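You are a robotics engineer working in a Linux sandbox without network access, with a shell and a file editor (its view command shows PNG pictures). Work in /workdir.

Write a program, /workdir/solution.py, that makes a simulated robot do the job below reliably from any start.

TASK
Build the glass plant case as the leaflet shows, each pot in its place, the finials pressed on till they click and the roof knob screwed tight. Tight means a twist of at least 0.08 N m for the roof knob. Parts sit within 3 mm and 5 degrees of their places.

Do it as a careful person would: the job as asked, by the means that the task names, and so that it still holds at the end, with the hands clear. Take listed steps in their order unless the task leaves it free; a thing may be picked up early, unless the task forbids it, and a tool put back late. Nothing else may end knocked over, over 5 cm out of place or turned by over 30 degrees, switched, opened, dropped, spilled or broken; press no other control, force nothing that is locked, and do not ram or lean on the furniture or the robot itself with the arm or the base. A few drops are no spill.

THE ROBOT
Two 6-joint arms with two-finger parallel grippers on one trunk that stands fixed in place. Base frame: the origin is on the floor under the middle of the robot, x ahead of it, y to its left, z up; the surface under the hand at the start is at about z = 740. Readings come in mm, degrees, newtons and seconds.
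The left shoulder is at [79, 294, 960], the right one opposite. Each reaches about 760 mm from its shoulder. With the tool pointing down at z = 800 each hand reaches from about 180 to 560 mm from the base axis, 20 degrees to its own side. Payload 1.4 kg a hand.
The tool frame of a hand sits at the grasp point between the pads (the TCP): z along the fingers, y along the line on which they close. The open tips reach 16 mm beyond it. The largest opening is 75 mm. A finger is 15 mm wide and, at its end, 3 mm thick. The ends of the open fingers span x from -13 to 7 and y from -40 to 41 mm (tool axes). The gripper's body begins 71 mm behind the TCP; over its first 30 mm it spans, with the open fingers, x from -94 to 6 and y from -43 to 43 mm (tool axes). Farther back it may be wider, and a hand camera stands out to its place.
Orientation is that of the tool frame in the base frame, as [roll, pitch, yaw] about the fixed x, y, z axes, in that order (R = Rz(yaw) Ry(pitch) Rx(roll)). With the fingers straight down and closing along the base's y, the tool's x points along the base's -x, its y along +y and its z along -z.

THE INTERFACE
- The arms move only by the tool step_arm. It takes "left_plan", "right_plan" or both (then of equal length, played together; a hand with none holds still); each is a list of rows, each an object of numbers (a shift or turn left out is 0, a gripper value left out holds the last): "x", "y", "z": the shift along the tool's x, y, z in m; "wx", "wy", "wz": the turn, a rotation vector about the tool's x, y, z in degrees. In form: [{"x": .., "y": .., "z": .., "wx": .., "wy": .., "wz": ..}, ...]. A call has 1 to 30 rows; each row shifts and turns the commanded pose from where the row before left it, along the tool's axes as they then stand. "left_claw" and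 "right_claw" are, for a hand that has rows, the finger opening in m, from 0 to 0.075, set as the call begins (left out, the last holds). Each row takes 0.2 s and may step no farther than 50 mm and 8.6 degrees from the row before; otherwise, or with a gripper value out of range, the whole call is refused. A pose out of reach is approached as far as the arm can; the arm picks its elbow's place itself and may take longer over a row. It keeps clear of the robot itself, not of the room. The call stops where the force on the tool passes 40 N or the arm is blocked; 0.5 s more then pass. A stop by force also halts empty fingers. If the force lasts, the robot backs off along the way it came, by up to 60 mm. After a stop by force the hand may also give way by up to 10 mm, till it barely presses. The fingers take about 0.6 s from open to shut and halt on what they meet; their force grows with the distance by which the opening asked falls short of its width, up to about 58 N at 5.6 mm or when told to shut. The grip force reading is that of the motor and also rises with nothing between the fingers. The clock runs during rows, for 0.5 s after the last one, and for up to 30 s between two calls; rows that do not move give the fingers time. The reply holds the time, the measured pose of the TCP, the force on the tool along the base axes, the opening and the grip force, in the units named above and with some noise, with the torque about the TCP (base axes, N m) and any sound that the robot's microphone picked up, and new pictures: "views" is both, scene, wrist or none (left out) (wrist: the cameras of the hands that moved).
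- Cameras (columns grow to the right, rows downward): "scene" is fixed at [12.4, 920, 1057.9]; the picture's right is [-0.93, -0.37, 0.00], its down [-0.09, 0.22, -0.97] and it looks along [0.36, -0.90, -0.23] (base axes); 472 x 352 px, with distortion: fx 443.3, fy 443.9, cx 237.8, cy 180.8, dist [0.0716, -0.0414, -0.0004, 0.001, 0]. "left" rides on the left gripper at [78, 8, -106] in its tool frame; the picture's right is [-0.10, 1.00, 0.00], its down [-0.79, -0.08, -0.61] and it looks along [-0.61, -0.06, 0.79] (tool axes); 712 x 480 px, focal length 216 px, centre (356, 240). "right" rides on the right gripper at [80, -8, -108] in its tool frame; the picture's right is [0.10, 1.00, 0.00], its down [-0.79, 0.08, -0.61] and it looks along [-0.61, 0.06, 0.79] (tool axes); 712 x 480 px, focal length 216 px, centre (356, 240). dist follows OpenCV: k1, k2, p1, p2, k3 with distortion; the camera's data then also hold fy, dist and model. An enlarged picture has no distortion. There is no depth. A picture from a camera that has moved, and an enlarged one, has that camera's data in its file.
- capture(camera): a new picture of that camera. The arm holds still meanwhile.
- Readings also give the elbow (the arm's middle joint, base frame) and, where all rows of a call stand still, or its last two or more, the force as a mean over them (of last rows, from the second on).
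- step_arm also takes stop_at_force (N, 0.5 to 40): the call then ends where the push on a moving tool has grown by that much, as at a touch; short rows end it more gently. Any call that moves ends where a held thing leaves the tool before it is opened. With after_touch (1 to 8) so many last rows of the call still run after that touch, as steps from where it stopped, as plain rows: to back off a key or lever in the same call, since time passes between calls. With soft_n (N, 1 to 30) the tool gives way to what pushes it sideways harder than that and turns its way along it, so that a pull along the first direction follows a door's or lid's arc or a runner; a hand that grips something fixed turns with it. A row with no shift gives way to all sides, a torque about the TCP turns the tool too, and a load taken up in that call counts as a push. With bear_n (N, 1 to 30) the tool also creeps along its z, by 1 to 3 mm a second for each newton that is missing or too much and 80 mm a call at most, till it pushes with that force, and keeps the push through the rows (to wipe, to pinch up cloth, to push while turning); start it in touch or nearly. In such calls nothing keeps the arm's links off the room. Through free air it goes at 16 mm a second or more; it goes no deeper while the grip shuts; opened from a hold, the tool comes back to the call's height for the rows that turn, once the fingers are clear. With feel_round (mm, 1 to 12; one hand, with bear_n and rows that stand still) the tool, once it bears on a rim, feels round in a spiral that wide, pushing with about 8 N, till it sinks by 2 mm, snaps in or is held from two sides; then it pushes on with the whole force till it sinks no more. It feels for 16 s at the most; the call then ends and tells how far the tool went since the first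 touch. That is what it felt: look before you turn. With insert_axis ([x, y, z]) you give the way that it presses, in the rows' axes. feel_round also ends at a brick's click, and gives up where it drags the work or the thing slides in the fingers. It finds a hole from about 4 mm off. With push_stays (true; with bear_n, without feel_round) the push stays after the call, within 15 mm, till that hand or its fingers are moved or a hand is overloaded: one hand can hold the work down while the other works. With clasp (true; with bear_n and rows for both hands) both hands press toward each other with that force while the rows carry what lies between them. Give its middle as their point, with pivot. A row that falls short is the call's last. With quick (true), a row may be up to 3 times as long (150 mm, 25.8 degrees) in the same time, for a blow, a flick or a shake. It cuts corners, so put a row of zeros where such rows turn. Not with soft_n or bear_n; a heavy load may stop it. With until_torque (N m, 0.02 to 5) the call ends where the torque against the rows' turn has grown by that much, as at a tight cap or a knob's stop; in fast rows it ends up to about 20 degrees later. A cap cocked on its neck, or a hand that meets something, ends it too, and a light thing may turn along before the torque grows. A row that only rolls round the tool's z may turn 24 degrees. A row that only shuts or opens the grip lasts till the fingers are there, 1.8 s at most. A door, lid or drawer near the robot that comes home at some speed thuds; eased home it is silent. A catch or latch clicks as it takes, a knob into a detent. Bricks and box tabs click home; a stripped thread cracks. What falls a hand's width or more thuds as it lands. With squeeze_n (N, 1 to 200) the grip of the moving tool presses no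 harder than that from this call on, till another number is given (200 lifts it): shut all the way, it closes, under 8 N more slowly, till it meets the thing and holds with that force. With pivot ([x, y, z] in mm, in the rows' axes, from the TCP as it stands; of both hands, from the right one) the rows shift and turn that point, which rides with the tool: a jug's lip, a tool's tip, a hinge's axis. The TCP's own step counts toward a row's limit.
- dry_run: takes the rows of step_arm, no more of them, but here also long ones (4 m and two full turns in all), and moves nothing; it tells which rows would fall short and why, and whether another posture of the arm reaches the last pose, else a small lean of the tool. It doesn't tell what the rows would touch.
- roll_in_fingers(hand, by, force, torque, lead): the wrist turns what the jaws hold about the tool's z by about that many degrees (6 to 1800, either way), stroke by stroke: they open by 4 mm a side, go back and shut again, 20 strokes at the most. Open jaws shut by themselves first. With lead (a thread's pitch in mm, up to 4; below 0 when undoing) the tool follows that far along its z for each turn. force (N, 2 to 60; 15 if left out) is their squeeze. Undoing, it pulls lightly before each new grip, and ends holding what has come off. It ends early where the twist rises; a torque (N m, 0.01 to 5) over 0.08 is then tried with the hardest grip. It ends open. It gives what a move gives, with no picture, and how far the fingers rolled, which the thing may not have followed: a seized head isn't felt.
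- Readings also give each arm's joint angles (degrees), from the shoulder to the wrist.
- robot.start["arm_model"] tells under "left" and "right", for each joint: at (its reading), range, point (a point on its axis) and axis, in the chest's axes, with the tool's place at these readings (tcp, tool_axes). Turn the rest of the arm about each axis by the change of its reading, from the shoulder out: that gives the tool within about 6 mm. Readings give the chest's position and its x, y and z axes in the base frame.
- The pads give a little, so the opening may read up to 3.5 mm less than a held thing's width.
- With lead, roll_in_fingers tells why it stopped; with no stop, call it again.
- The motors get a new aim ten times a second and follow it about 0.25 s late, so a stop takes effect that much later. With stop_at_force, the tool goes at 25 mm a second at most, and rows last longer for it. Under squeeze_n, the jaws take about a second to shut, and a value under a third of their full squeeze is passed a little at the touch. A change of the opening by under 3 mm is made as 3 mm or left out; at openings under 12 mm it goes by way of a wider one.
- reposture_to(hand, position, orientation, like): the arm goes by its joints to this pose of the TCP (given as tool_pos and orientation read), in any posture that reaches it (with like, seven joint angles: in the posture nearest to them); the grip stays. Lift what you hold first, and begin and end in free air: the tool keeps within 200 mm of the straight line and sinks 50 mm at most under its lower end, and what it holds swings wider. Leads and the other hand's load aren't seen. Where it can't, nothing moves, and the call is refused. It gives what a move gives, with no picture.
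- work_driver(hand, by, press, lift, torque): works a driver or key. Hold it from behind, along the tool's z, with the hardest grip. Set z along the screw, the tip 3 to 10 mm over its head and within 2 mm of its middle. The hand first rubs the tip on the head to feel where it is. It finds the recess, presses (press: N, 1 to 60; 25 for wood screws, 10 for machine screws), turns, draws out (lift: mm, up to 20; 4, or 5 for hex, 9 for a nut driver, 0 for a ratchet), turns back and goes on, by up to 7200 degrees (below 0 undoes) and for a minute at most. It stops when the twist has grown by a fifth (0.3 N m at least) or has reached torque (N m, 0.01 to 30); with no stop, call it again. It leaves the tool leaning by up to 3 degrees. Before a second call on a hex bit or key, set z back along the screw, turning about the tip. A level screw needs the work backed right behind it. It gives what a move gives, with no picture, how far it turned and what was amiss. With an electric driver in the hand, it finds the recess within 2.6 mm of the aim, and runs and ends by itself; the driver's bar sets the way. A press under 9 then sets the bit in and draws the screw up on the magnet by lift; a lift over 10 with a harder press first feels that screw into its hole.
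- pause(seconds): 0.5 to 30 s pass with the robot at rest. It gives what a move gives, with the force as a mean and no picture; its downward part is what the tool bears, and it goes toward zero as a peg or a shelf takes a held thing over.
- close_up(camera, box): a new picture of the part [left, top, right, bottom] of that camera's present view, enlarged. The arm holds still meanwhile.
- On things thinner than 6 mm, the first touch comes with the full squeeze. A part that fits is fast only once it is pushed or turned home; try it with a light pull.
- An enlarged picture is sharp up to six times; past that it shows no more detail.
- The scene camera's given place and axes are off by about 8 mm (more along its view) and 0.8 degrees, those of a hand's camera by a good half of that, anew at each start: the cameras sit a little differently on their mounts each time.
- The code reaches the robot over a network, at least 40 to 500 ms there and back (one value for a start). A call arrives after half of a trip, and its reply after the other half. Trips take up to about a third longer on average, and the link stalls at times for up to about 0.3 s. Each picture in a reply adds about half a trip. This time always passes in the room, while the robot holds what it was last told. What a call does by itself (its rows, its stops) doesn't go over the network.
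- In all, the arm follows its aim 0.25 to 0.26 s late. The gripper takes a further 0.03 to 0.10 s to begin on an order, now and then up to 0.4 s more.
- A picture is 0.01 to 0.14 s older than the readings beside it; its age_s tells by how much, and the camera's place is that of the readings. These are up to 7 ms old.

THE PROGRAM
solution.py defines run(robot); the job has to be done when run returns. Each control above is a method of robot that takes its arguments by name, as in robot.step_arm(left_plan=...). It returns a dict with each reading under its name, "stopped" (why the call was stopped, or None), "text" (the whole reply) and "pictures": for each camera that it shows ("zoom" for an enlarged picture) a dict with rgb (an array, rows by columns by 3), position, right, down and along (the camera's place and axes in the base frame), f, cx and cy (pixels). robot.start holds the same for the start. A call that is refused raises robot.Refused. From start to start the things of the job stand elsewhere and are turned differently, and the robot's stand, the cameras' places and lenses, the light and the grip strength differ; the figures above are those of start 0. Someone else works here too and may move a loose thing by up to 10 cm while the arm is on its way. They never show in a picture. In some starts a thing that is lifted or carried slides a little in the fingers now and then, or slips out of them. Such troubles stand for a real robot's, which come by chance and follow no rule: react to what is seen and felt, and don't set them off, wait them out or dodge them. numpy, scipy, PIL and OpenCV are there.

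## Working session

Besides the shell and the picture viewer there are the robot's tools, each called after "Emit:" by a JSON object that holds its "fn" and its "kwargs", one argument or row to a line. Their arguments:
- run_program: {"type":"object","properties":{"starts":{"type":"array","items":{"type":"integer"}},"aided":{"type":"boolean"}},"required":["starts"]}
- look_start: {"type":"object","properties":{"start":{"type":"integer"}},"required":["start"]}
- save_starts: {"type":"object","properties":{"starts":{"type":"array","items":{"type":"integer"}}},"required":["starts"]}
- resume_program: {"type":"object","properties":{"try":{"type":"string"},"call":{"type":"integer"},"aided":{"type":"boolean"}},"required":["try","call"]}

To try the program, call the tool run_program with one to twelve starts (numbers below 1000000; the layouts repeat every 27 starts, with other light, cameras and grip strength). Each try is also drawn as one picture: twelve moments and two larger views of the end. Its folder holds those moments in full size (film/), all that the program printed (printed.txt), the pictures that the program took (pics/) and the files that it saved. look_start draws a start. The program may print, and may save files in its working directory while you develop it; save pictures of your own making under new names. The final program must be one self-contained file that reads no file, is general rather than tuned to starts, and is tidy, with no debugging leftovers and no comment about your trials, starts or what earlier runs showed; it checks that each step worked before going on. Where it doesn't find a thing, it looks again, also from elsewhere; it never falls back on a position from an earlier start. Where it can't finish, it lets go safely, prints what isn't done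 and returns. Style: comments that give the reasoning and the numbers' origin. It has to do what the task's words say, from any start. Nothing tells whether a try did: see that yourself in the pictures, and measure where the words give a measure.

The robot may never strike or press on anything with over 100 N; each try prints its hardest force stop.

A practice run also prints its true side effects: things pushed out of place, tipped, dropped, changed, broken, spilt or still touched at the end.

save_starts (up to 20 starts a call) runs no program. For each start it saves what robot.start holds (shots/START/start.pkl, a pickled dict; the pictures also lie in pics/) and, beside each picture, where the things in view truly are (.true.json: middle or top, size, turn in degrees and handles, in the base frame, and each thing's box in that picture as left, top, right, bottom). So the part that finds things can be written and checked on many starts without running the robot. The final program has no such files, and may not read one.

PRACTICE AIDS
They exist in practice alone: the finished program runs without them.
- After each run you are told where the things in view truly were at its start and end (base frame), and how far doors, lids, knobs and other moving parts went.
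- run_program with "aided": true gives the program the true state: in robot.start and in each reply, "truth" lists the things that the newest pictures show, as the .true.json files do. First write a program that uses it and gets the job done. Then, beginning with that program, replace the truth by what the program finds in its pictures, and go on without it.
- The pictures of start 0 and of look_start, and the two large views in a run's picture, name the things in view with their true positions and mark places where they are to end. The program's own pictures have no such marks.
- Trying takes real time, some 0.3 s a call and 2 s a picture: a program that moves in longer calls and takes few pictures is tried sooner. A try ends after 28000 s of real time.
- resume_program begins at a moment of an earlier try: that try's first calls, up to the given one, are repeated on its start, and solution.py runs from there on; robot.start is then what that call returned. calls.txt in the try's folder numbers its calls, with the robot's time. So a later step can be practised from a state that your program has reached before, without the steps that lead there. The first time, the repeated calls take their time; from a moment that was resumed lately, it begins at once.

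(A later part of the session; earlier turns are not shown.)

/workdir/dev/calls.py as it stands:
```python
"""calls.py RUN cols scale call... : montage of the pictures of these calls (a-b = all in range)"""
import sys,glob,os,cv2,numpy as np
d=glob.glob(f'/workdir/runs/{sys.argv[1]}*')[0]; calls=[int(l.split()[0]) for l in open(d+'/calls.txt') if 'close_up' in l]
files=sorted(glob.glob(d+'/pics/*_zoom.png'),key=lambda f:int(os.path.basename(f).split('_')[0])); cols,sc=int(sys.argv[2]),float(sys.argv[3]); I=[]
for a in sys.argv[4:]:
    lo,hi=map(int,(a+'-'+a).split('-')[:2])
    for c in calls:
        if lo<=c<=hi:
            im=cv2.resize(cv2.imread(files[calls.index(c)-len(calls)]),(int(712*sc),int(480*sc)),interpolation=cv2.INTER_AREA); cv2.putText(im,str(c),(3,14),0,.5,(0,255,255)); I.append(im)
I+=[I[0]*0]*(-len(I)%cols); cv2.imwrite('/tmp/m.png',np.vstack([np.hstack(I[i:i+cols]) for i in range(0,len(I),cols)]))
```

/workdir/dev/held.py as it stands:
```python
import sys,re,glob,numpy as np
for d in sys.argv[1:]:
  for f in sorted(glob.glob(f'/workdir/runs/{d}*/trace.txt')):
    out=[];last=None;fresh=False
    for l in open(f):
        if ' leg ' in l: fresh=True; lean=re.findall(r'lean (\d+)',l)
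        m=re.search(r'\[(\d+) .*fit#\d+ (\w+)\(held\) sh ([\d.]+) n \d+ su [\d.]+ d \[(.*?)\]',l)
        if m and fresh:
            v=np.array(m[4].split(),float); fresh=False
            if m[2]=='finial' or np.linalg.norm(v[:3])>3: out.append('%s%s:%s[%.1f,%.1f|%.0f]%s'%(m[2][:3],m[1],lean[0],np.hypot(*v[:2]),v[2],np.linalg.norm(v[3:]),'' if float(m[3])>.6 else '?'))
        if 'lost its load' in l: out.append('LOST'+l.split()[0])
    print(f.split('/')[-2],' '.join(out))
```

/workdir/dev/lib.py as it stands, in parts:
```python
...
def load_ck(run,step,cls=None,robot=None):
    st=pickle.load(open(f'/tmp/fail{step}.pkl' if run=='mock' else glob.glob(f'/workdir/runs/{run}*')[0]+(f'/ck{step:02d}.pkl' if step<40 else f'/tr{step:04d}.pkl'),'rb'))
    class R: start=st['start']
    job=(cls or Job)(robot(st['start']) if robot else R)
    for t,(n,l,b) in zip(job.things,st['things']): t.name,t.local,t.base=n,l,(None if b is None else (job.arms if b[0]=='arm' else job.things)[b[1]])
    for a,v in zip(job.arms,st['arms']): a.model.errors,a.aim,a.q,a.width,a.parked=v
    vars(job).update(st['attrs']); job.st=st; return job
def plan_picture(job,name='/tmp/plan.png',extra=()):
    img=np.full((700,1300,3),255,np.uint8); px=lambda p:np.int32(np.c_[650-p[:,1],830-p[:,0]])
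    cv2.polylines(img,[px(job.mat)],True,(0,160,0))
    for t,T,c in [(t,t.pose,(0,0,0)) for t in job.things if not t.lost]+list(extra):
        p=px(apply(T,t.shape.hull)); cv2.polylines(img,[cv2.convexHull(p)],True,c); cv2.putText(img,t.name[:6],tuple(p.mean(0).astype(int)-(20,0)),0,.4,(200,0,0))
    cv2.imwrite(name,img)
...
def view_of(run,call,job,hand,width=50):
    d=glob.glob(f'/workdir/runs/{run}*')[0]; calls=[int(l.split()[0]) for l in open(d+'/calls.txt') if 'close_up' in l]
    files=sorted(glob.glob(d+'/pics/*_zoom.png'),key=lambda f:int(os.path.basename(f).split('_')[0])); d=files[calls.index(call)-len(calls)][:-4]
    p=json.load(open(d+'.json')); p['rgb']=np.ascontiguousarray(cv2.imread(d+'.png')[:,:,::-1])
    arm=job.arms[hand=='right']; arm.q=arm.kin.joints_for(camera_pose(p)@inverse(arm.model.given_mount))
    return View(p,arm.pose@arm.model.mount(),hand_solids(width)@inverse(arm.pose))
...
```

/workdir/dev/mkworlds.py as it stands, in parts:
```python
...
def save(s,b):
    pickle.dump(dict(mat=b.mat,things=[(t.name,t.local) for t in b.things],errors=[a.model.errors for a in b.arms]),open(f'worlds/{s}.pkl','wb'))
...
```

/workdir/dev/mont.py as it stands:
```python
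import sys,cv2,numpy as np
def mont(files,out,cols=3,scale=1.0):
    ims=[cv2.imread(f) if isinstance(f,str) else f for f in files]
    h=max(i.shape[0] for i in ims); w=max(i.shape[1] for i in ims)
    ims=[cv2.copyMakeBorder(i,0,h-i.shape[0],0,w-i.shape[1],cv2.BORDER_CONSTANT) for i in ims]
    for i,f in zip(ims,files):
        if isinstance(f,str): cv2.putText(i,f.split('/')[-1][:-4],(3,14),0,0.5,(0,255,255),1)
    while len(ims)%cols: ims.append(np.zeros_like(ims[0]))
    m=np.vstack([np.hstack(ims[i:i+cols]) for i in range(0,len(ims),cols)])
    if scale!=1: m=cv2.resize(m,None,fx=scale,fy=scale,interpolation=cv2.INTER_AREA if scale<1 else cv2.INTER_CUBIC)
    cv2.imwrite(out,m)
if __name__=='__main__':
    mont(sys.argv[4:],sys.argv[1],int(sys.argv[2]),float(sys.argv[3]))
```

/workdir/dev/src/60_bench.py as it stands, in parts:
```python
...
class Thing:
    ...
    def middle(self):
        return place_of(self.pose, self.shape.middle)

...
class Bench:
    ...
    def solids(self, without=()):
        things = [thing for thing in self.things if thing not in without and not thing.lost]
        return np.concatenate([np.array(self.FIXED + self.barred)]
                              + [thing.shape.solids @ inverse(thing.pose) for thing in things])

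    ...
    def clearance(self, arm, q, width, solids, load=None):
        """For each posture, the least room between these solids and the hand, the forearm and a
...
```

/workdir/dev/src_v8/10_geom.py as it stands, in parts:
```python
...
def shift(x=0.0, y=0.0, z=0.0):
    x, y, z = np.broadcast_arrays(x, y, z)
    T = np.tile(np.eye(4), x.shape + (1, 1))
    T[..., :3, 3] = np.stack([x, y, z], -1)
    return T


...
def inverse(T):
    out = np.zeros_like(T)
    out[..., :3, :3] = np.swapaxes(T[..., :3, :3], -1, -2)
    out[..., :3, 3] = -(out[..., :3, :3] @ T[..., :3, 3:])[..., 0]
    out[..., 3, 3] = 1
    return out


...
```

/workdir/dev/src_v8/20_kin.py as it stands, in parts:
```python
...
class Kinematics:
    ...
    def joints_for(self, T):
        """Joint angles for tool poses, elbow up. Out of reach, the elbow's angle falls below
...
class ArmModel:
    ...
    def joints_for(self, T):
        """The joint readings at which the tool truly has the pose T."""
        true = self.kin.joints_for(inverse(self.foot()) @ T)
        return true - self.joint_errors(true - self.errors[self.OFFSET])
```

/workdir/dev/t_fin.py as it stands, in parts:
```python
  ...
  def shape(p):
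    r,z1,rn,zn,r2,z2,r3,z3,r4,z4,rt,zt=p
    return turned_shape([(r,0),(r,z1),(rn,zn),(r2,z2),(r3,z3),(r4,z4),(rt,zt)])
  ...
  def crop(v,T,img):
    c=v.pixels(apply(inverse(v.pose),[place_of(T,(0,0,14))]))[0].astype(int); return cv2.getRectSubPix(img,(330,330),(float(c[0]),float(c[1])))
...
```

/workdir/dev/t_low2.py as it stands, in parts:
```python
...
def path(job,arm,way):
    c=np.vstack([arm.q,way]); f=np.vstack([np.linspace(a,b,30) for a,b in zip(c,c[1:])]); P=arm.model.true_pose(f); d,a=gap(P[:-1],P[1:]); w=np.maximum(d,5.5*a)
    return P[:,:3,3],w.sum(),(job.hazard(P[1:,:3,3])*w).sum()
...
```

Emit:
{"fn": "run_program", "kwargs": {
  "starts": [108,109,112,113,114,115,118,120]
}}

```text
start 108: the program ran to its end; ended at 1218 s after 715 calls; force stops 0; side effects: none; picture: runs/064_start108/film.png
truly, at the start (base frame, mm): case plinth middle [496.0, 80.0, 752.0], turned 24.0 degrees; pot grid middle [286.0, 249.0, 758.0], turned -98.0 degrees; orange thumb pot middle [206.0, 394.0, 773.0], turned -180.0 degrees; blue thumb pot middle [338.0, 504.0, 773.0], turned 42.0 degrees; yellow thumb pot middle [442.0, 477.0, 773.0], turned -97.0 degrees; white thumb pot middle [279.0, 395.0, 773.0], turned 50.0 degrees; corner post middle [348.0, -360.0, 819.0], turned -93.0 degrees; corner post middle [394.0, -362.0, 819.0], turned -93.0 degrees; corner post middle [440.0, -365.0, 819.0], turned -93.0 degrees; corner post middle [486.0, -368.0, 819.0], turned -93.0 degrees; short pane middle [379.0, 348.0, 799.0], turned -95.0 degrees; short pane middle [415.0, 345.0, 799.0], turned -95.0 degrees; long pane middle [450.0, 342.0, 799.0], turned -95.0 degrees; long pane middle [486.0, 338.0, 799.0], turned -95.0 degrees;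 top frame middle [348.0, -180.0, 745.0], turned -87.0 degrees; glazed roof middle [577.0, -247.0, 775.0], turned 85.0 degrees
truly, at the end (base frame, mm): case plinth middle [339.0, 47.0, 752.0], turned -1.0 degrees; pot grid middle [339.0, 48.0, 764.0], turned 180.0 degrees; orange thumb pot middle [303.0, 69.0, 779.0], turned -177.0 degrees; blue thumb pot middle [375.0, 68.0, 779.0], turned 105.0 degrees; yellow thumb pot middle [303.0, 25.0, 779.0], turned 27.0 degrees; white thumb pot middle [376.0, 25.0, 779.0], turned -81.0 degrees; corner post middle [419.0, 101.0, 821.0], turned 0.0 degrees; corner post middle [418.0, -9.0, 821.0], turned -91.0 degrees; corner post middle [259.0, 103.0, 821.0], turned -1.0 degrees; corner post middle [258.0, -7.0, 821.0], turned -1.0 degrees; short pane middle [259.0, 49.0, 818.0], turned 89.0 degrees; short pane middle [419.0, 47.0, 818.0], turned 89.0 degrees; long pane middle [340.0, 102.0, 818.0], turned 179.0 degrees; long pane middle [339.0, -8.0, 818.0], turned 179.0 degrees; top frame middle [339.0, 47.0, 879.0], turned -1.0 degrees; glazed roof middle [339.0, 47.0, 912.0], turned 178.0 degrees
reached step 24 calls 715 real 1721 cpu 82

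start 109: the program ran to its end; ended at 1607 s after 793 calls; force stops 0; side effects: none; picture: runs/064_start109/film.png
truly, at the start (base frame, mm): case plinth middle [476.0, 82.0, 752.0], turned -86.0 degrees; pot grid middle [374.0, 292.0, 758.0], turned 84.0 degrees; orange thumb pot middle [317.0, 131.0, 773.0], turned 7.0 degrees; blue thumb pot middle [462.0, 464.0, 773.0], turned 61.0 degrees; yellow thumb pot middle [280.0, 257.0, 773.0], turned 53.0 degrees; white thumb pot middle [355.0, 420.0, 773.0], turned -143.0 degrees; corner post middle [438.0, -280.0, 819.0], turned -113.0 degrees; corner post middle [480.0, -297.0, 819.0], turned -113.0 degrees; corner post middle [523.0, -315.0, 819.0], turned -113.0 degrees; corner post middle [565.0, -333.0, 819.0], turned -113.0 degrees; short pane middle [491.0, 303.0, 799.0], turned -73.0 degrees; short pane middle [526.0, 314.0, 799.0], turned -73.0 degrees; long pane middle [560.0, 324.0, 799.0], turned -73.0 degrees; long pane middle [594.0, 335.0, 799.0], turned -73.0 degrees; top frame middle [372.0, -128.0, 745.0], turned -90.0 degrees; glazed roof middle [568.0, -125.0, 775.0], turned 88.0 degrees
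truly, at the end (base frame, mm): case plinth middle [356.0, 71.0, 752.0], turned -88.0 degrees; pot grid middle [356.0, 71.0, 764.0], turned 92.0 degrees; orange thumb pot middle [376.0, 107.0, 779.0], turned 165.0 degrees; blue thumb pot middle [380.0, 35.0, 779.0], turned -83.0 degrees; yellow thumb pot middle [334.0, 104.0, 779.0], turned 105.0 degrees; white thumb pot middle [335.0, 34.0, 779.0], turned 100.0 degrees; corner post middle [408.0, 153.0, 821.0], turned 2.0 degrees; corner post middle [298.0, 149.0, 821.0], turned 2.0 degrees; corner post middle [414.0, -7.0, 821.0], turned -88.0 degrees; corner post middle [304.0, -11.0, 821.0], turned 2.0 degrees; short pane middle [354.0, 151.0, 818.0], turned 2.0 degrees; short pane middle [359.0, -9.0, 818.0], turned 1.0 degrees; long pane middle [301.0, 69.0, 818.0], turned -88.0 degrees; long pane middle [411.0, 73.0, 818.0], turned -88.0 degrees; top frame middle [356.0, 71.0, 879.0], turned -88.0 degrees; glazed roof middle [356.0, 71.0, 912.0], turned 91.0 degrees
reached step 24 calls 793 real 2183 cpu 107

start 112: the program ran to its end; ended at 1326 s after 795 calls; force stops 0; side effects: none; picture: runs/064_start112/film.png
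truly, at the start (base frame, mm): case plinth middle [537.0, 69.0, 752.0], turned -41.0 degrees; pot grid middle [377.0, 344.0, 758.0], turned 21.0 degrees; orange thumb pot middle [645.0, 505.0, 773.0], turned 19.0 degrees; blue thumb pot middle [361.0, 463.0, 773.0], turned -173.0 degrees; yellow thumb pot middle [324.0, 181.0, 773.0], turned 20.0 degrees; white thumb pot middle [429.0, 549.0, 773.0], turned -4.0 degrees; corner post middle [456.0, -308.0, 819.0], turned -94.0 degrees; corner post middle [501.0, -312.0, 819.0], turned -94.0 degrees; corner post middle [547.0, -315.0, 819.0], turned -94.0 degrees; corner post middle [593.0, -318.0, 819.0], turned -94.0 degrees; short pane middle [531.0, 361.0, 799.0], turned -96.0 degrees; short pane middle [566.0, 358.0, 799.0], turned -96.0 degrees; long pane middle [602.0, 354.0, 799.0], turned -96.0 degrees; long pane middle [638.0, 350.0, 799.0], turned -96.0 degrees; top frame middle [324.0, -92.0, 745.0], turned -94.0 degrees; glazed roof middle [523.0, -139.0, 775.0], turned 2.0 degrees
truly, at the end (base frame, mm): case plinth middle [399.0, 72.0, 752.0], turned -5.0 degrees; pot grid middle [399.0, 71.0, 764.0], turned -5.0 degrees; orange thumb pot middle [364.0, 96.0, 779.0], turned 49.0 degrees; blue thumb pot middle [437.0, 90.0, 779.0], turned -68.0 degrees; yellow thumb pot middle [361.0, 53.0, 779.0], turned 65.0 degrees; white thumb pot middle [432.0, 47.0, 779.0], turned -6.0 degrees; corner post middle [483.0, 120.0, 821.0], turned -5.0 degrees; corner post middle [474.0, 10.0, 821.0], turned -95.0 degrees; corner post middle [324.0, 133.0, 821.0], turned -5.0 degrees; corner post middle [315.0, 23.0, 821.0], turned -5.0 degrees; short pane middle [319.0, 79.0, 818.0], turned 85.0 degrees;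 short pane middle [479.0, 65.0, 818.0], turned 85.0 degrees; long pane middle [404.0, 126.0, 818.0], turned 175.0 degrees; long pane middle [395.0, 17.0, 818.0], turned 175.0 degrees; top frame middle [399.0, 72.0, 879.0], turned 175.0 degrees; glazed roof middle [399.0, 72.0, 912.0], turned -6.0 degrees
reached step 24 calls 795 real 1932 cpu 102

start 113: the program ran to its end; ended at 1574 s after 750 calls; force stops 0; side effects: none; picture: runs/064_start113/film.png
truly, at the start (base frame, mm): case plinth middle [475.0, 198.0, 752.0], turned -102.0 degrees; pot grid middle [326.0, 422.0, 758.0], turned -81.0 degrees; orange thumb pot middle [294.0, 140.0, 773.0], turned 170.0 degrees; blue thumb pot middle [420.0, 556.0, 773.0], turned 156.0 degrees; yellow thumb pot middle [432.0, 439.0, 773.0], turned -100.0 degrees; white thumb pot middle [523.0, 571.0, 773.0], turned 126.0 degrees; corner post middle [372.0, -199.0, 819.0], turned -124.0 degrees; corner post middle [410.0, -225.0, 819.0], turned -124.0 degrees; corner post middle [449.0, -250.0, 819.0], turned -124.0 degrees; corner post middle [487.0, -276.0, 819.0], turned -124.0 degrees; short pane middle [519.0, 424.0, 799.0], turned -82.0 degrees; short pane middle [555.0, 429.0, 799.0], turned -82.0 degrees; long pane middle [591.0, 434.0, 799.0], turned -82.0 degrees; long pane middle [626.0, 439.0, 799.0], turned -82.0 degrees; top frame middle [351.0, -11.0, 745.0], turned 173.0 degrees; glazed roof middle [532.0, -17.0, 775.0], turned -90.0 degrees
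truly, at the end (base frame, mm): case plinth middle [361.0, 139.0, 752.0], turned -91.0 degrees; pot grid middle [362.0, 139.0, 764.0], turned -91.0 degrees; orange thumb pot middle [383.0, 176.0, 779.0], turned 175.0 degrees; blue thumb pot middle [383.0, 103.0, 779.0], turned -85.0 degrees; yellow thumb pot middle [341.0, 174.0, 779.0], turned -99.0 degrees; white thumb pot middle [339.0, 103.0, 779.0], turned 116.0 degrees; corner post middle [417.0, 218.0, 821.0], turned -91.0 degrees; corner post middle [307.0, 220.0, 821.0], turned -1.0 degrees; corner post middle [414.0, 58.0, 821.0], turned -1.0 degrees; corner post middle [304.0, 59.0, 821.0], turned -1.0 degrees; short pane middle [363.0, 219.0, 818.0], turned 179.0 degrees; short pane middle [360.0, 58.0, 818.0], turned 179.0 degrees; long pane middle [306.0, 140.0, 818.0], turned 89.0 degrees; long pane middle [416.0, 137.0, 818.0], turned 89.0 degrees; top frame middle [361.0, 139.0, 879.0], turned 89.0 degrees; glazed roof middle [361.0, 138.0, 912.0], turned -92.0 degrees
reached step 24 calls 750 real 2109 cpu 93

start 114: the program ran to its end; ended at 1411 s after 746 calls; force stops 0; side effects: none; picture: runs/064_start114/film.png
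truly, at the start (base frame, mm): case plinth middle [567.0, 74.0, 752.0], turned 175.0 degrees; pot grid middle [310.0, 321.0, 758.0], turned -73.0 degrees; orange thumb pot middle [352.0, 145.0, 773.0], turned 4.0 degrees; blue thumb pot middle [417.0, 161.0, 773.0], turned -50.0 degrees; yellow thumb pot middle [455.0, 580.0, 773.0], turned 8.0 degrees; white thumb pot middle [348.0, 533.0, 773.0], turned 19.0 degrees; corner post middle [394.0, -325.0, 819.0], turned -76.0 degrees; corner post middle [439.0, -314.0, 819.0], turned -76.0 degrees; corner post middle [483.0, -302.0, 819.0], turned -76.0 degrees; corner post middle [528.0, -291.0, 819.0], turned -76.0 degrees; short pane middle [433.0, 413.0, 799.0], turned -92.0 degrees; short pane middle [469.0, 412.0, 799.0], turned -92.0 degrees; long pane middle [505.0, 411.0, 799.0], turned -92.0 degrees; long pane middle [541.0, 410.0, 799.0], turned -92.0 degrees; top frame middle [371.0, -56.0, 745.0], turned -90.0 degrees; glazed roof middle [535.0, -117.0, 775.0], turned -12.0 degrees
truly, at the end (base frame, mm): case plinth middle [404.0, 38.0, 752.0], turned -160.0 degrees; pot grid middle [404.0, 39.0, 764.0], turned -160.0 degrees; orange thumb pot middle [445.0, 29.0, 779.0], turned 26.0 degrees; blue thumb pot middle [378.0, 6.0, 779.0], turned 107.0 degrees; yellow thumb pot middle [430.0, 71.0, 779.0], turned -149.0 degrees; white thumb pot middle [363.0, 46.0, 779.0], turned -13.0 degrees; corner post middle [460.0, 117.0, 821.0], turned -70.0 degrees; corner post middle [498.0, 14.0, 821.0], turned -70.0 degrees; corner post middle [310.0, 63.0, 821.0], turned -70.0 degrees; corner post middle [347.0, -40.0, 821.0], turned -70.0 degrees; short pane middle [328.0, 12.0, 818.0], turned 109.0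 degrees; short pane middle [479.0, 65.0, 818.0], turned 110.0 degrees; long pane middle [386.0, 91.0, 818.0], turned -160.0 degrees; long pane middle [423.0, -13.0, 818.0], turned -161.0 degrees; top frame middle [404.0, 38.0, 879.0], turned -161.0 degrees; glazed roof middle [404.0, 38.0, 912.0], turned 19.0 degrees
reached step 24 calls 746 real 1969 cpu 92

start 115: the program ran to its end; ended at 1282 s after 748 calls; force stops 1, the hardest at 40 N; side effects: none; picture: runs/064_start115/film.png
truly, at the start (base frame, mm): case plinth middle [514.0, 91.0, 752.0], turned 154.0 degrees; pot grid middle [388.0, 336.0, 758.0], turned 29.0 degrees; orange thumb pot middle [433.0, 455.0, 773.0], turned 58.0 degrees; blue thumb pot middle [281.0, 501.0, 773.0], turned 131.0 degrees; yellow thumb pot middle [332.0, 192.0, 773.0], turned -175.0 degrees; white thumb pot middle [381.0, 521.0, 773.0], turned -168.0 degrees; corner post middle [347.0, -317.0, 819.0], turned -100.0 degrees; corner post middle [393.0, -324.0, 819.0], turned -100.0 degrees; corner post middle [438.0, -332.0, 819.0], turned -100.0 degrees; corner post middle [483.0, -340.0, 819.0], turned -100.0 degrees; short pane middle [541.0, 363.0, 799.0], turned -90.0 degrees; short pane middle [577.0, 363.0, 799.0], turned -90.0 degrees; long pane middle [613.0, 363.0, 799.0], turned -90.0 degrees; long pane middle [649.0, 363.0, 799.0], turned -90.0 degrees; top frame middle [385.0, -169.0, 745.0], turned -93.0 degrees; glazed roof middle [604.0, -119.0, 775.0], turned 1.0 degrees
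truly, at the end (base frame, mm): case plinth middle [376.0, 56.0, 752.0], turned -171.0 degrees; pot grid middle [376.0, 56.0, 764.0], turned 9.0 degrees; orange thumb pot middle [414.0, 40.0, 779.0], turned 162.0 degrees; blue thumb pot middle [343.0, 28.0, 779.0], turned -81.0 degrees; yellow thumb pot middle [407.0, 84.0, 779.0], turned -161.0 degrees; white thumb pot middle [338.0, 71.0, 779.0], turned 165.0 degrees; corner post middle [446.0, 124.0, 821.0], turned -80.0 degrees; corner post middle [464.0, 15.0, 821.0], turned -81.0 degrees; corner post middle [288.0, 98.0, 821.0], turned 10.0 degrees; corner post middle [306.0, -11.0, 821.0], turned -81.0 degrees; short pane middle [297.0, 43.0, 818.0], turned 99.0 degrees; short pane middle [455.0, 69.0, 818.0], turned 99.0 degrees; long pane middle [368.0, 111.0, 818.0], turned -171.0 degrees; long pane middle [386.0, 2.0, 818.0], turned -171.0 degrees; top frame middle [376.0, 56.0, 879.0], turned 9.0 degrees; glazed roof middle [376.0, 57.0, 912.0], turned 8.0 degrees
reached step 24 calls 748 real 1899 cpu 85

start 118: the program ran to its end; ended at 1362 s after 708 calls; force stops 0; side effects: none; picture: runs/064_start118/film.png
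truly, at the start (base frame, mm): case plinth middle [351.0, 90.0, 752.0], turned 172.0 degrees; pot grid middle [360.0, 279.0, 758.0], turned 89.0 degrees; orange thumb pot middle [262.0, 314.0, 773.0], turned 158.0 degrees; blue thumb pot middle [393.0, 440.0, 773.0], turned -126.0 degrees; yellow thumb pot middle [312.0, 505.0, 773.0], turned 17.0 degrees; white thumb pot middle [271.0, 390.0, 773.0], turned 20.0 degrees; corner post middle [426.0, -336.0, 819.0], turned -89.0 degrees; corner post middle [472.0, -335.0, 819.0], turned -89.0 degrees; corner post middle [518.0, -335.0, 819.0], turned -89.0 degrees; corner post middle [564.0, -334.0, 819.0], turned -89.0 degrees; short pane middle [470.0, 327.0, 799.0], turned -102.0 degrees; short pane middle [505.0, 320.0, 799.0], turned -102.0 degrees; long pane middle [541.0, 312.0, 799.0], turned -102.0 degrees; long pane middle [576.0, 305.0, 799.0], turned -102.0 degrees; top frame middle [314.0, -139.0, 745.0], turned -98.0 degrees; glazed roof middle [489.0, -174.0, 775.0], turned 116.0 degrees
truly, at the end (base frame, mm): case plinth middle [351.0, 90.0, 752.0], turned 172.0 degrees; pot grid middle [351.0, 89.0, 764.0], turned -8.0 degrees; orange thumb pot middle [319.0, 117.0, 779.0], turned -163.0 degrees; blue thumb pot middle [389.0, 106.0, 779.0], turned -115.0 degrees; yellow thumb pot middle [313.0, 73.0, 779.0], turned -63.0 degrees; white thumb pot middle [383.0, 63.0, 779.0], turned -77.0 degrees; corner post middle [438.0, 133.0, 821.0], turned -8.0 degrees; corner post middle [422.0, 24.0, 821.0], turned -8.0 degrees; corner post middle [279.0, 156.0, 821.0], turned -8.0 degrees; corner post middle [264.0, 47.0, 821.0], turned -8.0 degrees; short pane middle [272.0, 102.0, 818.0], turned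 82.0 degrees; short pane middle [430.0, 79.0, 818.0], turned 81.0 degrees; long pane middle [359.0, 145.0, 818.0], turned 172.0 degrees; long pane middle [343.0, 36.0, 818.0], turned 172.0 degrees; top frame middle [351.0, 90.0, 879.0], turned -9.0 degrees; glazed roof middle [350.0, 90.0, 912.0], turned 171.0 degrees
reached step 24 calls 708 real 1905 cpu 83

start 120: the program ran to its end; ended at 1423 s after 784 calls; force stops 0; side effects: none; picture: runs/064_start120/film.png
truly, at the start (base frame, mm): case plinth middle [518.0, 95.0, 752.0], turned -36.0 degrees; pot grid middle [531.0, 540.0, 758.0], turned 105.0 degrees; orange thumb pot middle [349.0, 275.0, 773.0], turned -55.0 degrees; blue thumb pot middle [426.0, 321.0, 773.0], turned -62.0 degrees; yellow thumb pot middle [421.0, 390.0, 773.0], turned 174.0 degrees; white thumb pot middle [372.0, 498.0, 773.0], turned 0.0 degrees; corner post middle [451.0, -349.0, 819.0], turned -69.0 degrees; corner post middle [494.0, -332.0, 819.0], turned -69.0 degrees; corner post middle [537.0, -316.0, 819.0], turned -69.0 degrees; corner post middle [580.0, -299.0, 819.0], turned -69.0 degrees; short pane middle [577.0, 349.0, 799.0], turned -107.0 degrees; short pane middle [612.0, 339.0, 799.0], turned -107.0 degrees; long pane middle [646.0, 328.0, 799.0], turned -107.0 degrees; long pane middle [681.0, 318.0, 799.0], turned -107.0 degrees; top frame middle [542.0, -143.0, 745.0], turned 93.0 degrees; glazed roof middle [755.0, -252.0, 775.0], turned -38.0 degrees
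truly, at the end (base frame, mm): case plinth middle [430.0, 72.0, 752.0], turned -75.0 degrees; pot grid middle [431.0, 72.0, 764.0], turned 105.0 degrees; orange thumb pot middle [441.0, 113.0, 779.0], turned -95.0 degrees; blue thumb pot middle [460.0, 43.0, 779.0], turned 123.0 degrees; yellow thumb pot middle [399.0, 100.0, 779.0], turned 88.0 degrees; white thumb pot middle [419.0, 32.0, 779.0], turned 109.0 degrees; corner post middle [462.0, 164.0, 821.0], turned -75.0 degrees; corner post middle [504.0, 9.0, 821.0], turned -75.0 degrees; corner post middle [356.0, 135.0, 821.0], turned -75.0 degrees; corner post middle [398.0, -19.0, 821.0], turned -75.0 degrees; short pane middle [410.0, 150.0, 818.0], turned -165.0 degrees; short pane middle [452.0, -5.0, 818.0], turned -165.0 degrees; long pane middle [377.0, 58.0, 818.0], turned 105.0 degrees; long pane middle [483.0, 86.0, 818.0], turned 105.0 degrees; top frame middle [430.0, 72.0, 879.0], turned 105.0 degrees; glazed roof middle [430.0, 73.0, 912.0], turned -76.0 degrees
reached step 24 calls 784 real 2065 cpu 83
```

```bash
cd /workdir; cp -r dev/src dev/src_v9; for d in runs/064*; do echo "== $d snaps $(grep -c snap $d/trace.txt) thuds $(grep -c thud $d/trace.txt) crack $(grep -c crack $d/trace.txt)"; grep -E "TROUBLE|CAME|force on|blocked" $d/trace.txt | grep -v "no hand can" | cut -c1-150; done; python3 dev/held.py 064 | cut -c1-300; python3 - <<'EOF'
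from PIL import Image
import glob
ims=[Image.open(f).crop((0,600,1280,1000)) for f in sorted(glob.glob('/workdir/runs/064*/film.png'))]
W=Image.new('RGB',(2*960,4*300))
for i,im in enumerate(ims): W.paste(im.resize((960,300)),((i%2)*960,(i//2)*300))
W.save('/tmp/m.png')
EOF
ls runs/064_start108/film runs/064_start108/pics | tail -8
```

```text
== runs/064_start108 snaps 4 thuds 0 crack 0
== runs/064_start109 snaps 4 thuds 0 crack 0
[74 340s]   TROUBLE the left hand lost its load
== runs/064_start112 snaps 4 thuds 0 crack 0
== runs/064_start113 snaps 4 thuds 0 crack 0
[66 305s]   TROUBLE the frame has moved
== runs/064_start114 snaps 4 thuds 0 crack 0
== runs/064_start115 snaps 4 thuds 0 crack 0
[632 1439s]   ! step_arm stopped in row 2 (right hand): the force on the tool passed its limit at 40 N (the readings are from after the stop); the com
== runs/064_start118 snaps 4 thuds 0 crack 0
[65 284s]   TROUBLE the grid is not where it was expected
[621 1488s]   TROUBLE no free way for the left arm
== runs/064_start120 snaps 4 thuds 0 crack 0
[121 436s]   TROUBLE the blue pot is not where it was expected
[467 1153s]   TROUBLE the right hand lost its load
064_start108 fin71:0[1.9,0.5|1] fin449:20[1.6,0.9|2] fin466:50[0.6,-1.8|3] fin498:31[1.3,0.5|1] fin534:0[1.9,1.6|0] fin552:31[0.9,-0.1|0] fin580:35[2.4,1.2|1] fin594:31[1.9,-1.1|1]
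064_start109 LOST[74 fin120:0[0.2,0.2|0] pan399:19[1.2,-2.8|1] pan430:23[1.0,-4.4|1] fin541:45[0.4,-0.0|0] fin566:20[0.1,-0.4|1] fin583:50[1.5,-0.1|4] fin613:31[0.6,-0.1|1] fin647:50[0.5,0.0|2]
064_start112 fin550:0[1.0,0.7|1] fin570:50[0.6,2.0|1] fin600:31[0.1,-0.3|0] fin633:45[0.3,0.5|0] fin662:35[1.8,1.2|0] fin678:50[0.3,-0.7|0]
064_start113 pos216:36[3.3,0.3|1] fin521:20[0.6,-0.2|1] fin536:50[1.1,-0.2|3] fin563:45[0.2,1.0|0] fin591:50[1.7,-0.3|3] fin618:35[0.2,0.9|1] fin634:45[0.4,-0.8|1]
064_start114 pos214:36[3.5,0.6|1] fin473:35[0.9,1.9|4] fin488:50[1.1,-0.9|3] fin515:0[1.0,1.6|0] fin529:31[0.3,0.9|0] fin556:20[2.0,-0.5|1] fin571:45[0.1,-0.4|0] fin613:35[0.2,1.1|1] fin628:45[1.7,-1.4|0]
064_start115 pos246:24[3.3,1.5|1] fin498:0[1.5,1.0|2] fin514:50[0.1,-1.4|2] fin540:0[1.4,1.4|1] fin555:31[0.8,0.1|2] fin590:50[0.2,0.4|2] fin619:20[1.4,0.9|1] fin638:50[0.4,0.1|2]
064_start118 fin424:46[2.9,0.8|2] fin443:50[1.1,0.1|3] fin473:0[0.5,1.3|0] fin490:50[1.1,-0.4|3] fin517:0[0.6,-0.1|2]? fin533:50[1.3,0.4|2] fin562:35[1.2,1.3|2] fin577:50[1.0,-0.9|3]
064_start120 kno193:52[2.0,3.3|2] pos211:46[3.1,0.1|2] LOST[467 fin509:50[0.4,-1.2|0] fin536:0[1.0,2.4|1] fin552:31[0.3,0.4|0] fin587:30[1.7,0.3|1] fin602:50[2.0,-0.2|4] fin627:15[2.0,1.1|1] fin643:50[0.6,-0.4|2]
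704_zoom.json
704_zoom.png
714_zoom.json
714_zoom.png
715_zoom.json
715_zoom.png
721_zoom.json
721_zoom.png
```

View /tmp/m.png

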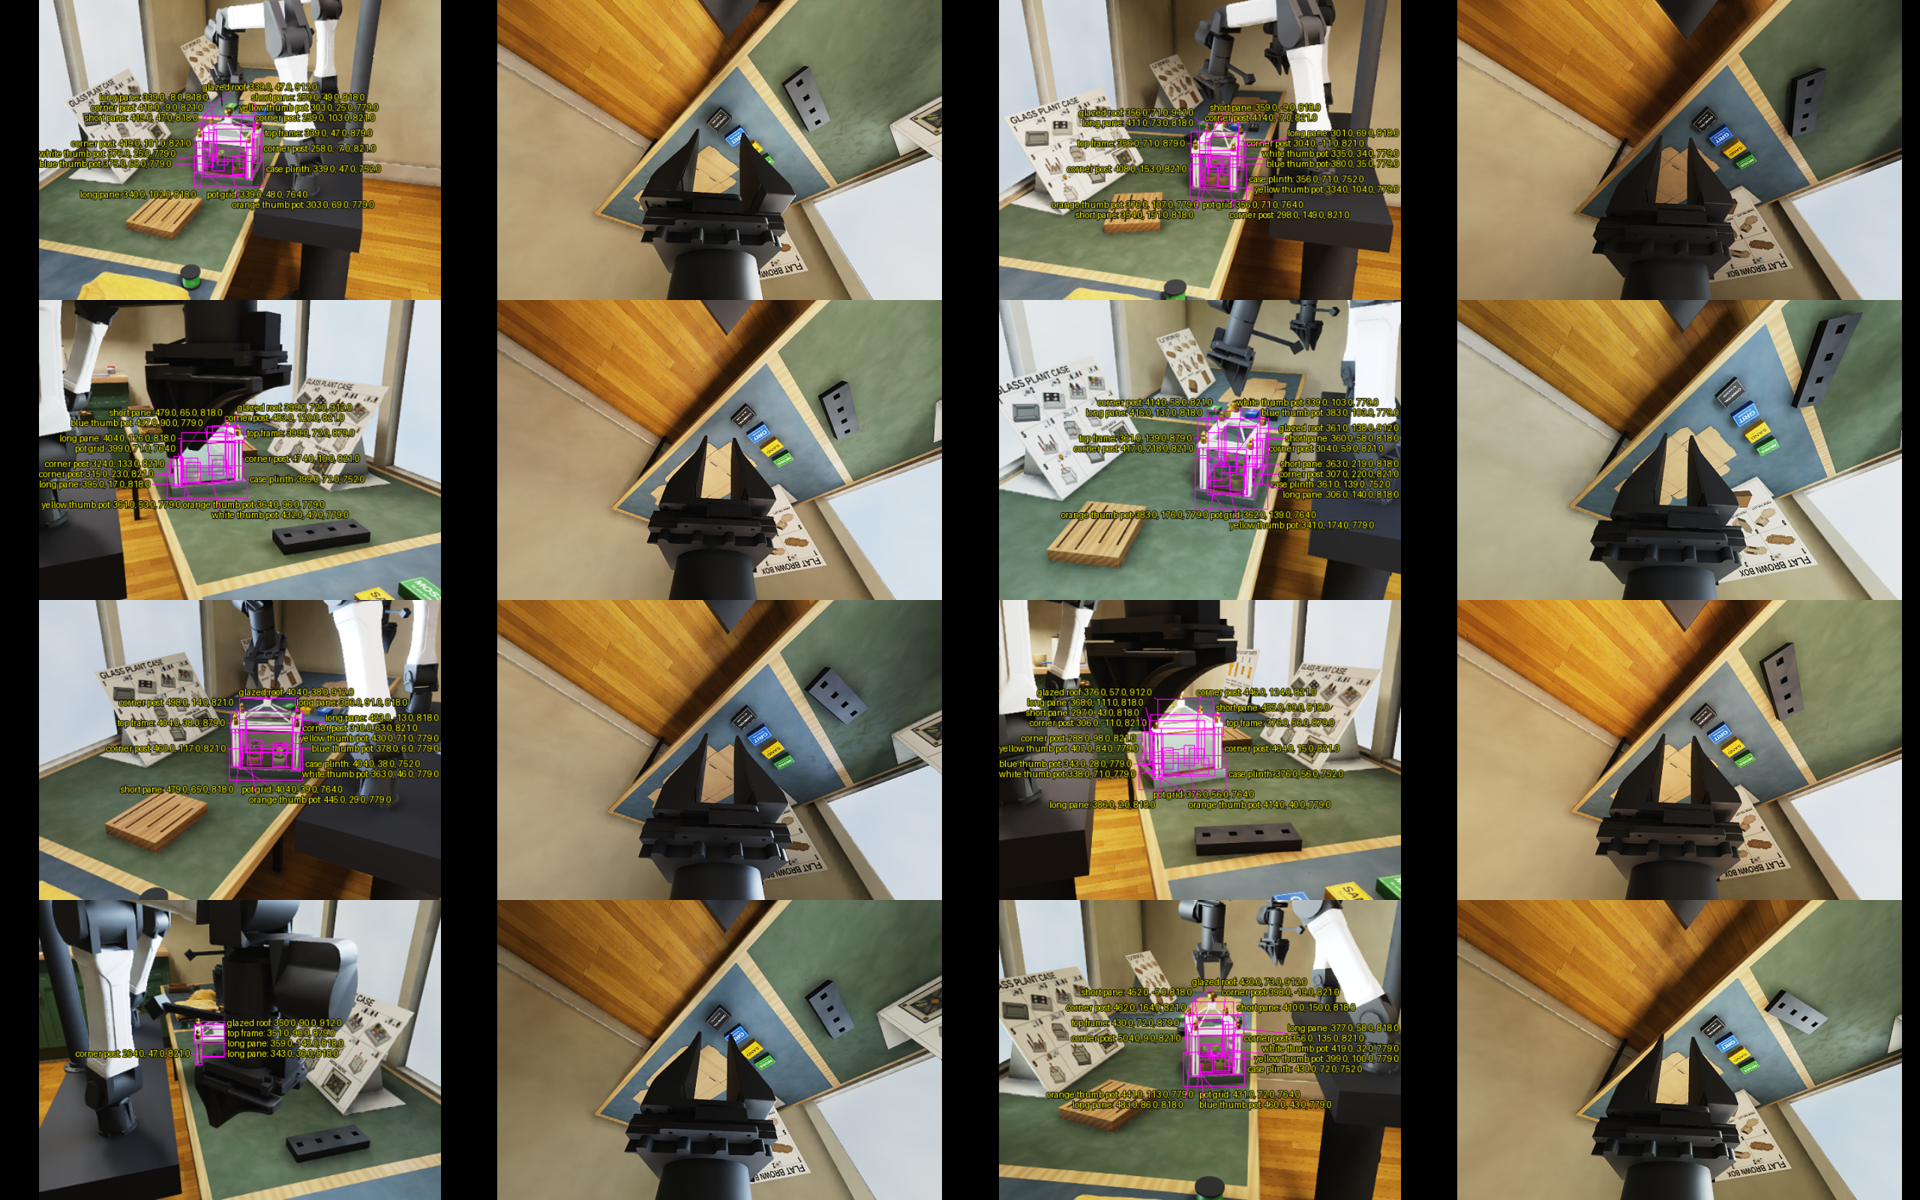

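```bash
cd /workdir; f=runs/064_start115/trace.txt; n=$(grep -n "^\[632 .*step_arm stopped" $f | cut -d: -f1); sed -n "$((n-9)),$((n+9))p" $f | cut -c1-170; echo; f=runs/064_start118/trace.txt; n=$(grep -n "no free way" $f | cut -d: -f1); sed -n "$((n-6)),$((n+8))p" $f | cut -c1-170; echo; f=runs/064_start120/trace.txt; n=$(grep -n "lost its load" $f | cut -d: -f1); sed -n "$((n-5)),$((n+8))p" $f | cut -c1-170;  echo; f=runs/064_start109/trace.txt; n=$(grep -n "lost its load" $f | cut -d: -f1); sed -n "$((n-5)),$((n+12))p" $f | cut -c1-170
```

```text
[614 1404s]    fit#115 finial sh 0.86 n 77 su 0.7 d [-0.43 -0.46  0.81 -0.01 -0.09  0.36] sd [0.32 0.35 0.15 0.45 0.33 0.33]
[619 1416s]    fit#116 finial(held) sh 0.99 n 73 su 3.4 d [-0.74 -1.13  0.95  0.51  1.23  0.48] sd [0.29 0.4  0.14 0.5  0.4  1.27]
[621 1421s]   lowered h 0.6 lag 5.6 F [ 1.7  1.6 16.7]
[623 1425s]  leg finial right from [ 452. -242.  756.] lean 50 to [295.  -6. 903.] lean 40 plinth
[625 1430s]   look [ 456. -242.  747.]
[625 1430s]     judge finial 0.93 [ 468.98 -242.67  748.24] [0.33 0.33 0.33]
[627 1433s]    fit#117 finial sh 0.79 n 46 su 2.0 d [-2.52 -2.    2.14 -0.01 -0.17 -0.67] sd [0.14 0.09 0.75 0.34 0.24 0.39]
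[627 1433s]    fit#118 finial sh 0.81 n 47 su 0.9 d [-3.48 -2.06  2.26 -0.01  0.14 -0.72] sd [0.14 0.09 0.83 0.33 0.34 1.16]
[627 1433s]    fit#119 finial sh 0.81 n 72 su 0.5 d [-1.88 -2.03  2.07 -0.   -1.19 -1.43] sd [0.13 0.07 0.78 0.29 0.37 2.71]
[632 1439s]   ! step_arm stopped in row 2 (right hand): the force on the tool passed its limit at 40 N (the readings are from after the stop); the commanded pose is now t
[638 1454s]    fit#120 finial(held) sh 0.84 n 82 su 2.0 d [ 0.34 -0.26  0.05 -1.46 -1.95  0.03] sd [0.08 0.13 0.54 0.39 0.29 0.59]
[638 1454s]    fit#121 finial(held) sh 0.79 n 77 su 0.9 d [ 0.29 -0.42 -0.1  -2.03 -1.72  0.04] sd [0.08 0.15 0.61 0.51 0.29 1.76]
[638 1454s]    fit#122 finial(held) sh 0.80 n 77 su 0.4 d [ 0.27 -0.45 -0.09 -2.16 -1.66  0.04] sd [0.08 0.16 0.61 0.54 0.29 4.12]
[638 1454s]    fit#123 frame sh 0.95 n 335 su 1.8 d [-0.05  1.03  0.7   0.01  0.43  0.45] sd [0.06 0.04 0.15 0.12 0.09 0.05]
[641 1461s]   lowered h 3.8 lag 6.6 F [-0.4 -1.5  4.8]
[643 1465s]  leg finial left from [301.  -8. 904.] lean 15 to [302.  -7. 904.] lean 15 plinth
[646 1471s]    fit#124 finial sh 0.91 n 86 su 2.2 d [ 2.62 -0.05  2.76 -0.6   0.36  0.13] sd [0.37 0.12 0.43 0.23 0.46 1.11]
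[652 1480s]   ! step_arm None ['heard: snap']
[654 1486s] STEP 22 the roof

[615 1463s]   lowered h -2.0 lag 3.0 F [2.1 1.  7.3]
[618 1475s]    fit#130 roof(seated) sh 0.75 n 263 su 1.8 d [ 1.33  1.14  1.04  0.05 -0.08 -0.13] sd [0.1  0.19 0.15 0.13 0.11 0.13]
[618 1475s] STEP 23 the knob
[618 1478s]  leg knob left from [504. 115. 767.] lean 15 to [344.  94. 971.] lean 15 plinth
[621 1488s]   look [506. 113. 755.]
[621 1488s]     judge knob 0.89 [502.15 113.44 738.69] [0.33 0.33 0.33]
[621 1488s]   TROUBLE no free way for the left arm
[621 1491s]  leg knob left from [502. 113. 766.] lean 0 to [427. 431. 766.] lean 0 table
[623 1499s]   look [502. 113. 755.]
[623 1499s]     judge knob 0.93 [503.33 111.87 739.39] [0.33 0.33 0.33]
[625 1503s]    fit#131 knob sh 0.91 n 79 su 1.2 d [ 0.35  1.28  1.38 -0.02 -0.15  0.02] sd [0.13 0.17 0.3  0.33 0.33 1.12]
[634 1522s]    fit#132 knob(held) sh 0.88 n 56 su 1.9 d [-1.51  0.88 -1.41  0.14  0.01  0.  ] sd [0.13 0.15 0.22 0.36 0.44 0.6 ]
[636 1526s]   lowered h 1.7 lag 6.8 F [-2.5 -0.5  8.7]
[638 1531s]  leg knob left from [424. 435. 767.] lean 30 to [342.  93. 971.] lean 30 plinth
[640 1534s]   look [427. 431. 755.]

[457 1132s]  leg frame right from [ 545. -221.  758.] lean 15 to [449.  -3. 892.] lean 15 plinth
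[460 1140s]   look [ 544. -141.  745.]
[460 1140s]     judge frame 0.99 [ 542.65 -138.58  741.12] [0.33 0.33 0.33]
[462 1144s]    fit#89 frame sh 0.97 n 341 su 1.1 d [ 0.51 -0.54  0.94 -0.24 -0.08  0.18] sd [0.08 0.11 0.14 0.08 0.1  0.06]
[467 1153s]   ! step_arm stopped in row 4 (right hand): the held thing left the tool; the commanded pose is now the measured one ['stopped in row 4 (right hand): the held
[467 1153s]   TROUBLE the right hand lost its load
[470 1159s]   look [ 528. -142.  750.]
[470 1160s]     judge frame 0.99 [ 540.41 -148.77  741.72] [0.33 0.33 0.33]
[470 1160s]     judge frame 0.69 [ 542.02 -173.02  741.67] [0.33 0.33 0.33]
[470 1160s]     judge frame 0.50 [ 516.01 -150.38  741.78] [0.33 0.33 0.33]
[470 1160s]     judge frame 0.65 [ 538.91 -124.44  741.38] [0.33 0.33 0.33]
[470 1160s]     judge frame 0.55 [ 564.74 -147.14  741.51] [0.33 0.33 0.33]
[470 1160s]     judge frame 0.54 [ 544.11 -202.85  741.36] [0.33 0.33 0.33]
[470 1160s]     judge frame 0.41 [ 566.36 -171.42  741.42] [0.33 0.33 0.33]

[64 308s]  leg knob left from [357.  59. 767.] lean 15 to [372. 505. 767.] lean 15 table
[67 323s]   look [358.  57. 755.]
[67 323s]     judge knob 0.84 [356.21  56.36 737.35] [0.33 0.33 0.33]
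[69 327s]    fit#1 knob sh 0.90 n 93 su 1.0 d [-0.96  1.32  0.36  0.18  0.19 -0.  ] sd [0.11 0.18 0.22 0.24 0.25 1.11]
[74 340s]   ! step_arm stopped in row 7 (left hand): the held thing left the tool; the commanded pose is now the measured one ['stopped in row 7 (left hand): the held thi
[74 340s]   TROUBLE the left hand lost its load
[77 345s]   look [403. 223. 750.]
[77 345s]     judge knob 0.32 [372.57 186.11 744.24] [0.33 0.33 0.33]
[77 345s]     judge knob 0.80 [381.68 169.   747.94] [0.33 0.33 0.33]
[77 346s]     judge knob 0.39 [359.71 175.94 751.21] [0.33 0.33 0.33]
[77 346s]     judge knob 0.79 [381.66 168.98 747.93] [0.33 0.33 0.33]
[77 346s]  find knob True [373. 181.]
[77 348s]  leg knob left from [369. 183. 762.] lean 20 to [320. 507. 762.] lean 20 table
[79 356s]   look [373. 181. 753.]
[79 356s]     judge knob 0.75 [383.41 172.65 750.8 ] [0.33 0.33 0.33]
[81 362s]    fit#2 knob sh 0.55 n 74 su 1.6 d [-1.89 -0.85 -0.46 -0.4  -0.04  0.64] sd [0.29 0.26 0.15 0.4  0.31 0.34]
[81 363s]    fit#3 knob sh 0.84 n 108 su 3.0 d [-2.71 -0.94  1.1  -2.82 -1.46  0.12] sd [0.28 0.22 0.12 0.4  0.45 1.  ]
[87 382s]    fit#4 knob(held) sh 0.34 n 41 su 3.1 d [-1.72  1.8  -0.97 -0.58 -0.59  0.53] sd [0.31 0.33 0.18 0.45 0.45 1.07]
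```

```bash
cd /workdir; sed -n '625,640p' runs/064_start115/calls.txt | tr '\n' ';'; grep "^\[632 .*stopped" runs/064_start115/trace.txt | cut -c1-900; cat > /tmp/x.py <<'EOF'
import sys; sys.path.insert(0,'/workdir/dev')
from lib import *
job=load_ck('064_start115',21); plan_picture(job); print([(t.name,t.middle.round()) for t in job.things if not t.base])
v=view_of('064_start115',627,job,'right',28); arm=job.arms[1]; T=arm.pose; print(T.round(2),arm.q.round())
for d in (0,15,30):
    q=arm.joints_for(T@shift(z=d)); print(d,q.round(),[(n,job.clearance(arm,q,28,np.array(b)).round(1)) for n,b in [('fix%d'%i,[b]) for i,b in enumerate(job.FIXED[:2])]+[(t.name,t.shape.solids@inverse(t.pose)) for t in (job.stand,job.roof,job.frame,job.plinth,job.knob)]])
EOF
dev/py /tmp/x.py; cd dev; python3 calls.py 064_start115 2 0.8 625-627; python3 mont.py /tmp/m.png 1 0.8 /tmp/m.png /tmp/plan.png
```

```text
625 988.9 s close_up;626 992.5 s step_arm;627 992.6 s close_up;628 993.8 s step_arm;629 995.3 s step_arm;630 996.3 s step_arm;631 997.3 s step_arm;632 998.3 s step_arm;633 999.3 s step_arm;634 1000.4 s step_arm;635 1002.0 s step_arm;636 1008.8 s step_arm;637 1009.0 s close_up;638 1009.2 s close_up;639 1010.8 s step_arm;640 1012.0 s step_arm;[632 1439s]   ! step_arm stopped in row 2 (right hand): the force on the tool passed its limit at 40 N (the readings are from after the stop); the commanded pose is now the measured one ['stopped in row 2 (right hand): the force on the tool passed its limit at 40 N (the readings are from after the stop); the commanded pose is now the measured one']
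[('plinth', array([373.,  59., 752.])), ('pane rack', array([592., 367., 752.])), ('post stand', array([ 417., -326.,  751.])), ('leaflet', array([765., 173., 807.])), ('roof', array([ 603., -116.,  779.])), ('knob', array([316., 591., 755.])), ('finial', array([ 536., -219.,  747.]))]
[[  -0.64   -0.03    0.76  425.3 ]
 [  -0.02    1.      0.02 -243.56]
 [  -0.76   -0.01   -0.64  773.56]
 [   0.      0.      0.      1.  ]] [ 12.  25. 149. -44.  99.   4.]
0 [ 12.  25. 149. -44.  99.   4.] [('fix0', array([22.1])), ('fix1', array([62.6])), ('post stand', array([23.2])), ('roof', array([93.])), ('frame', array([153.7])), ('plinth', array([153.7])), ('knob', array([153.7]))]
15 [ 11.  29. 146. -45.  98.   4.] [('fix0', array([12.4])), ('fix1', array([62.9])), ('post stand', array([19.5])), ('roof', array([82.])), ('frame', array([162.8])), ('plinth', array([162.8])), ('knob', array([162.8]))]
30 [ 11.  33. 143. -46.  98.   4.] [('fix0', array([2.7])), ('fix1', array([74.1])), ('post stand', array([11.5])), ('roof', array([70.5])), ('frame', array([171.5])), ('plinth', array([169.2])), ('knob', array([171.5]))]
```

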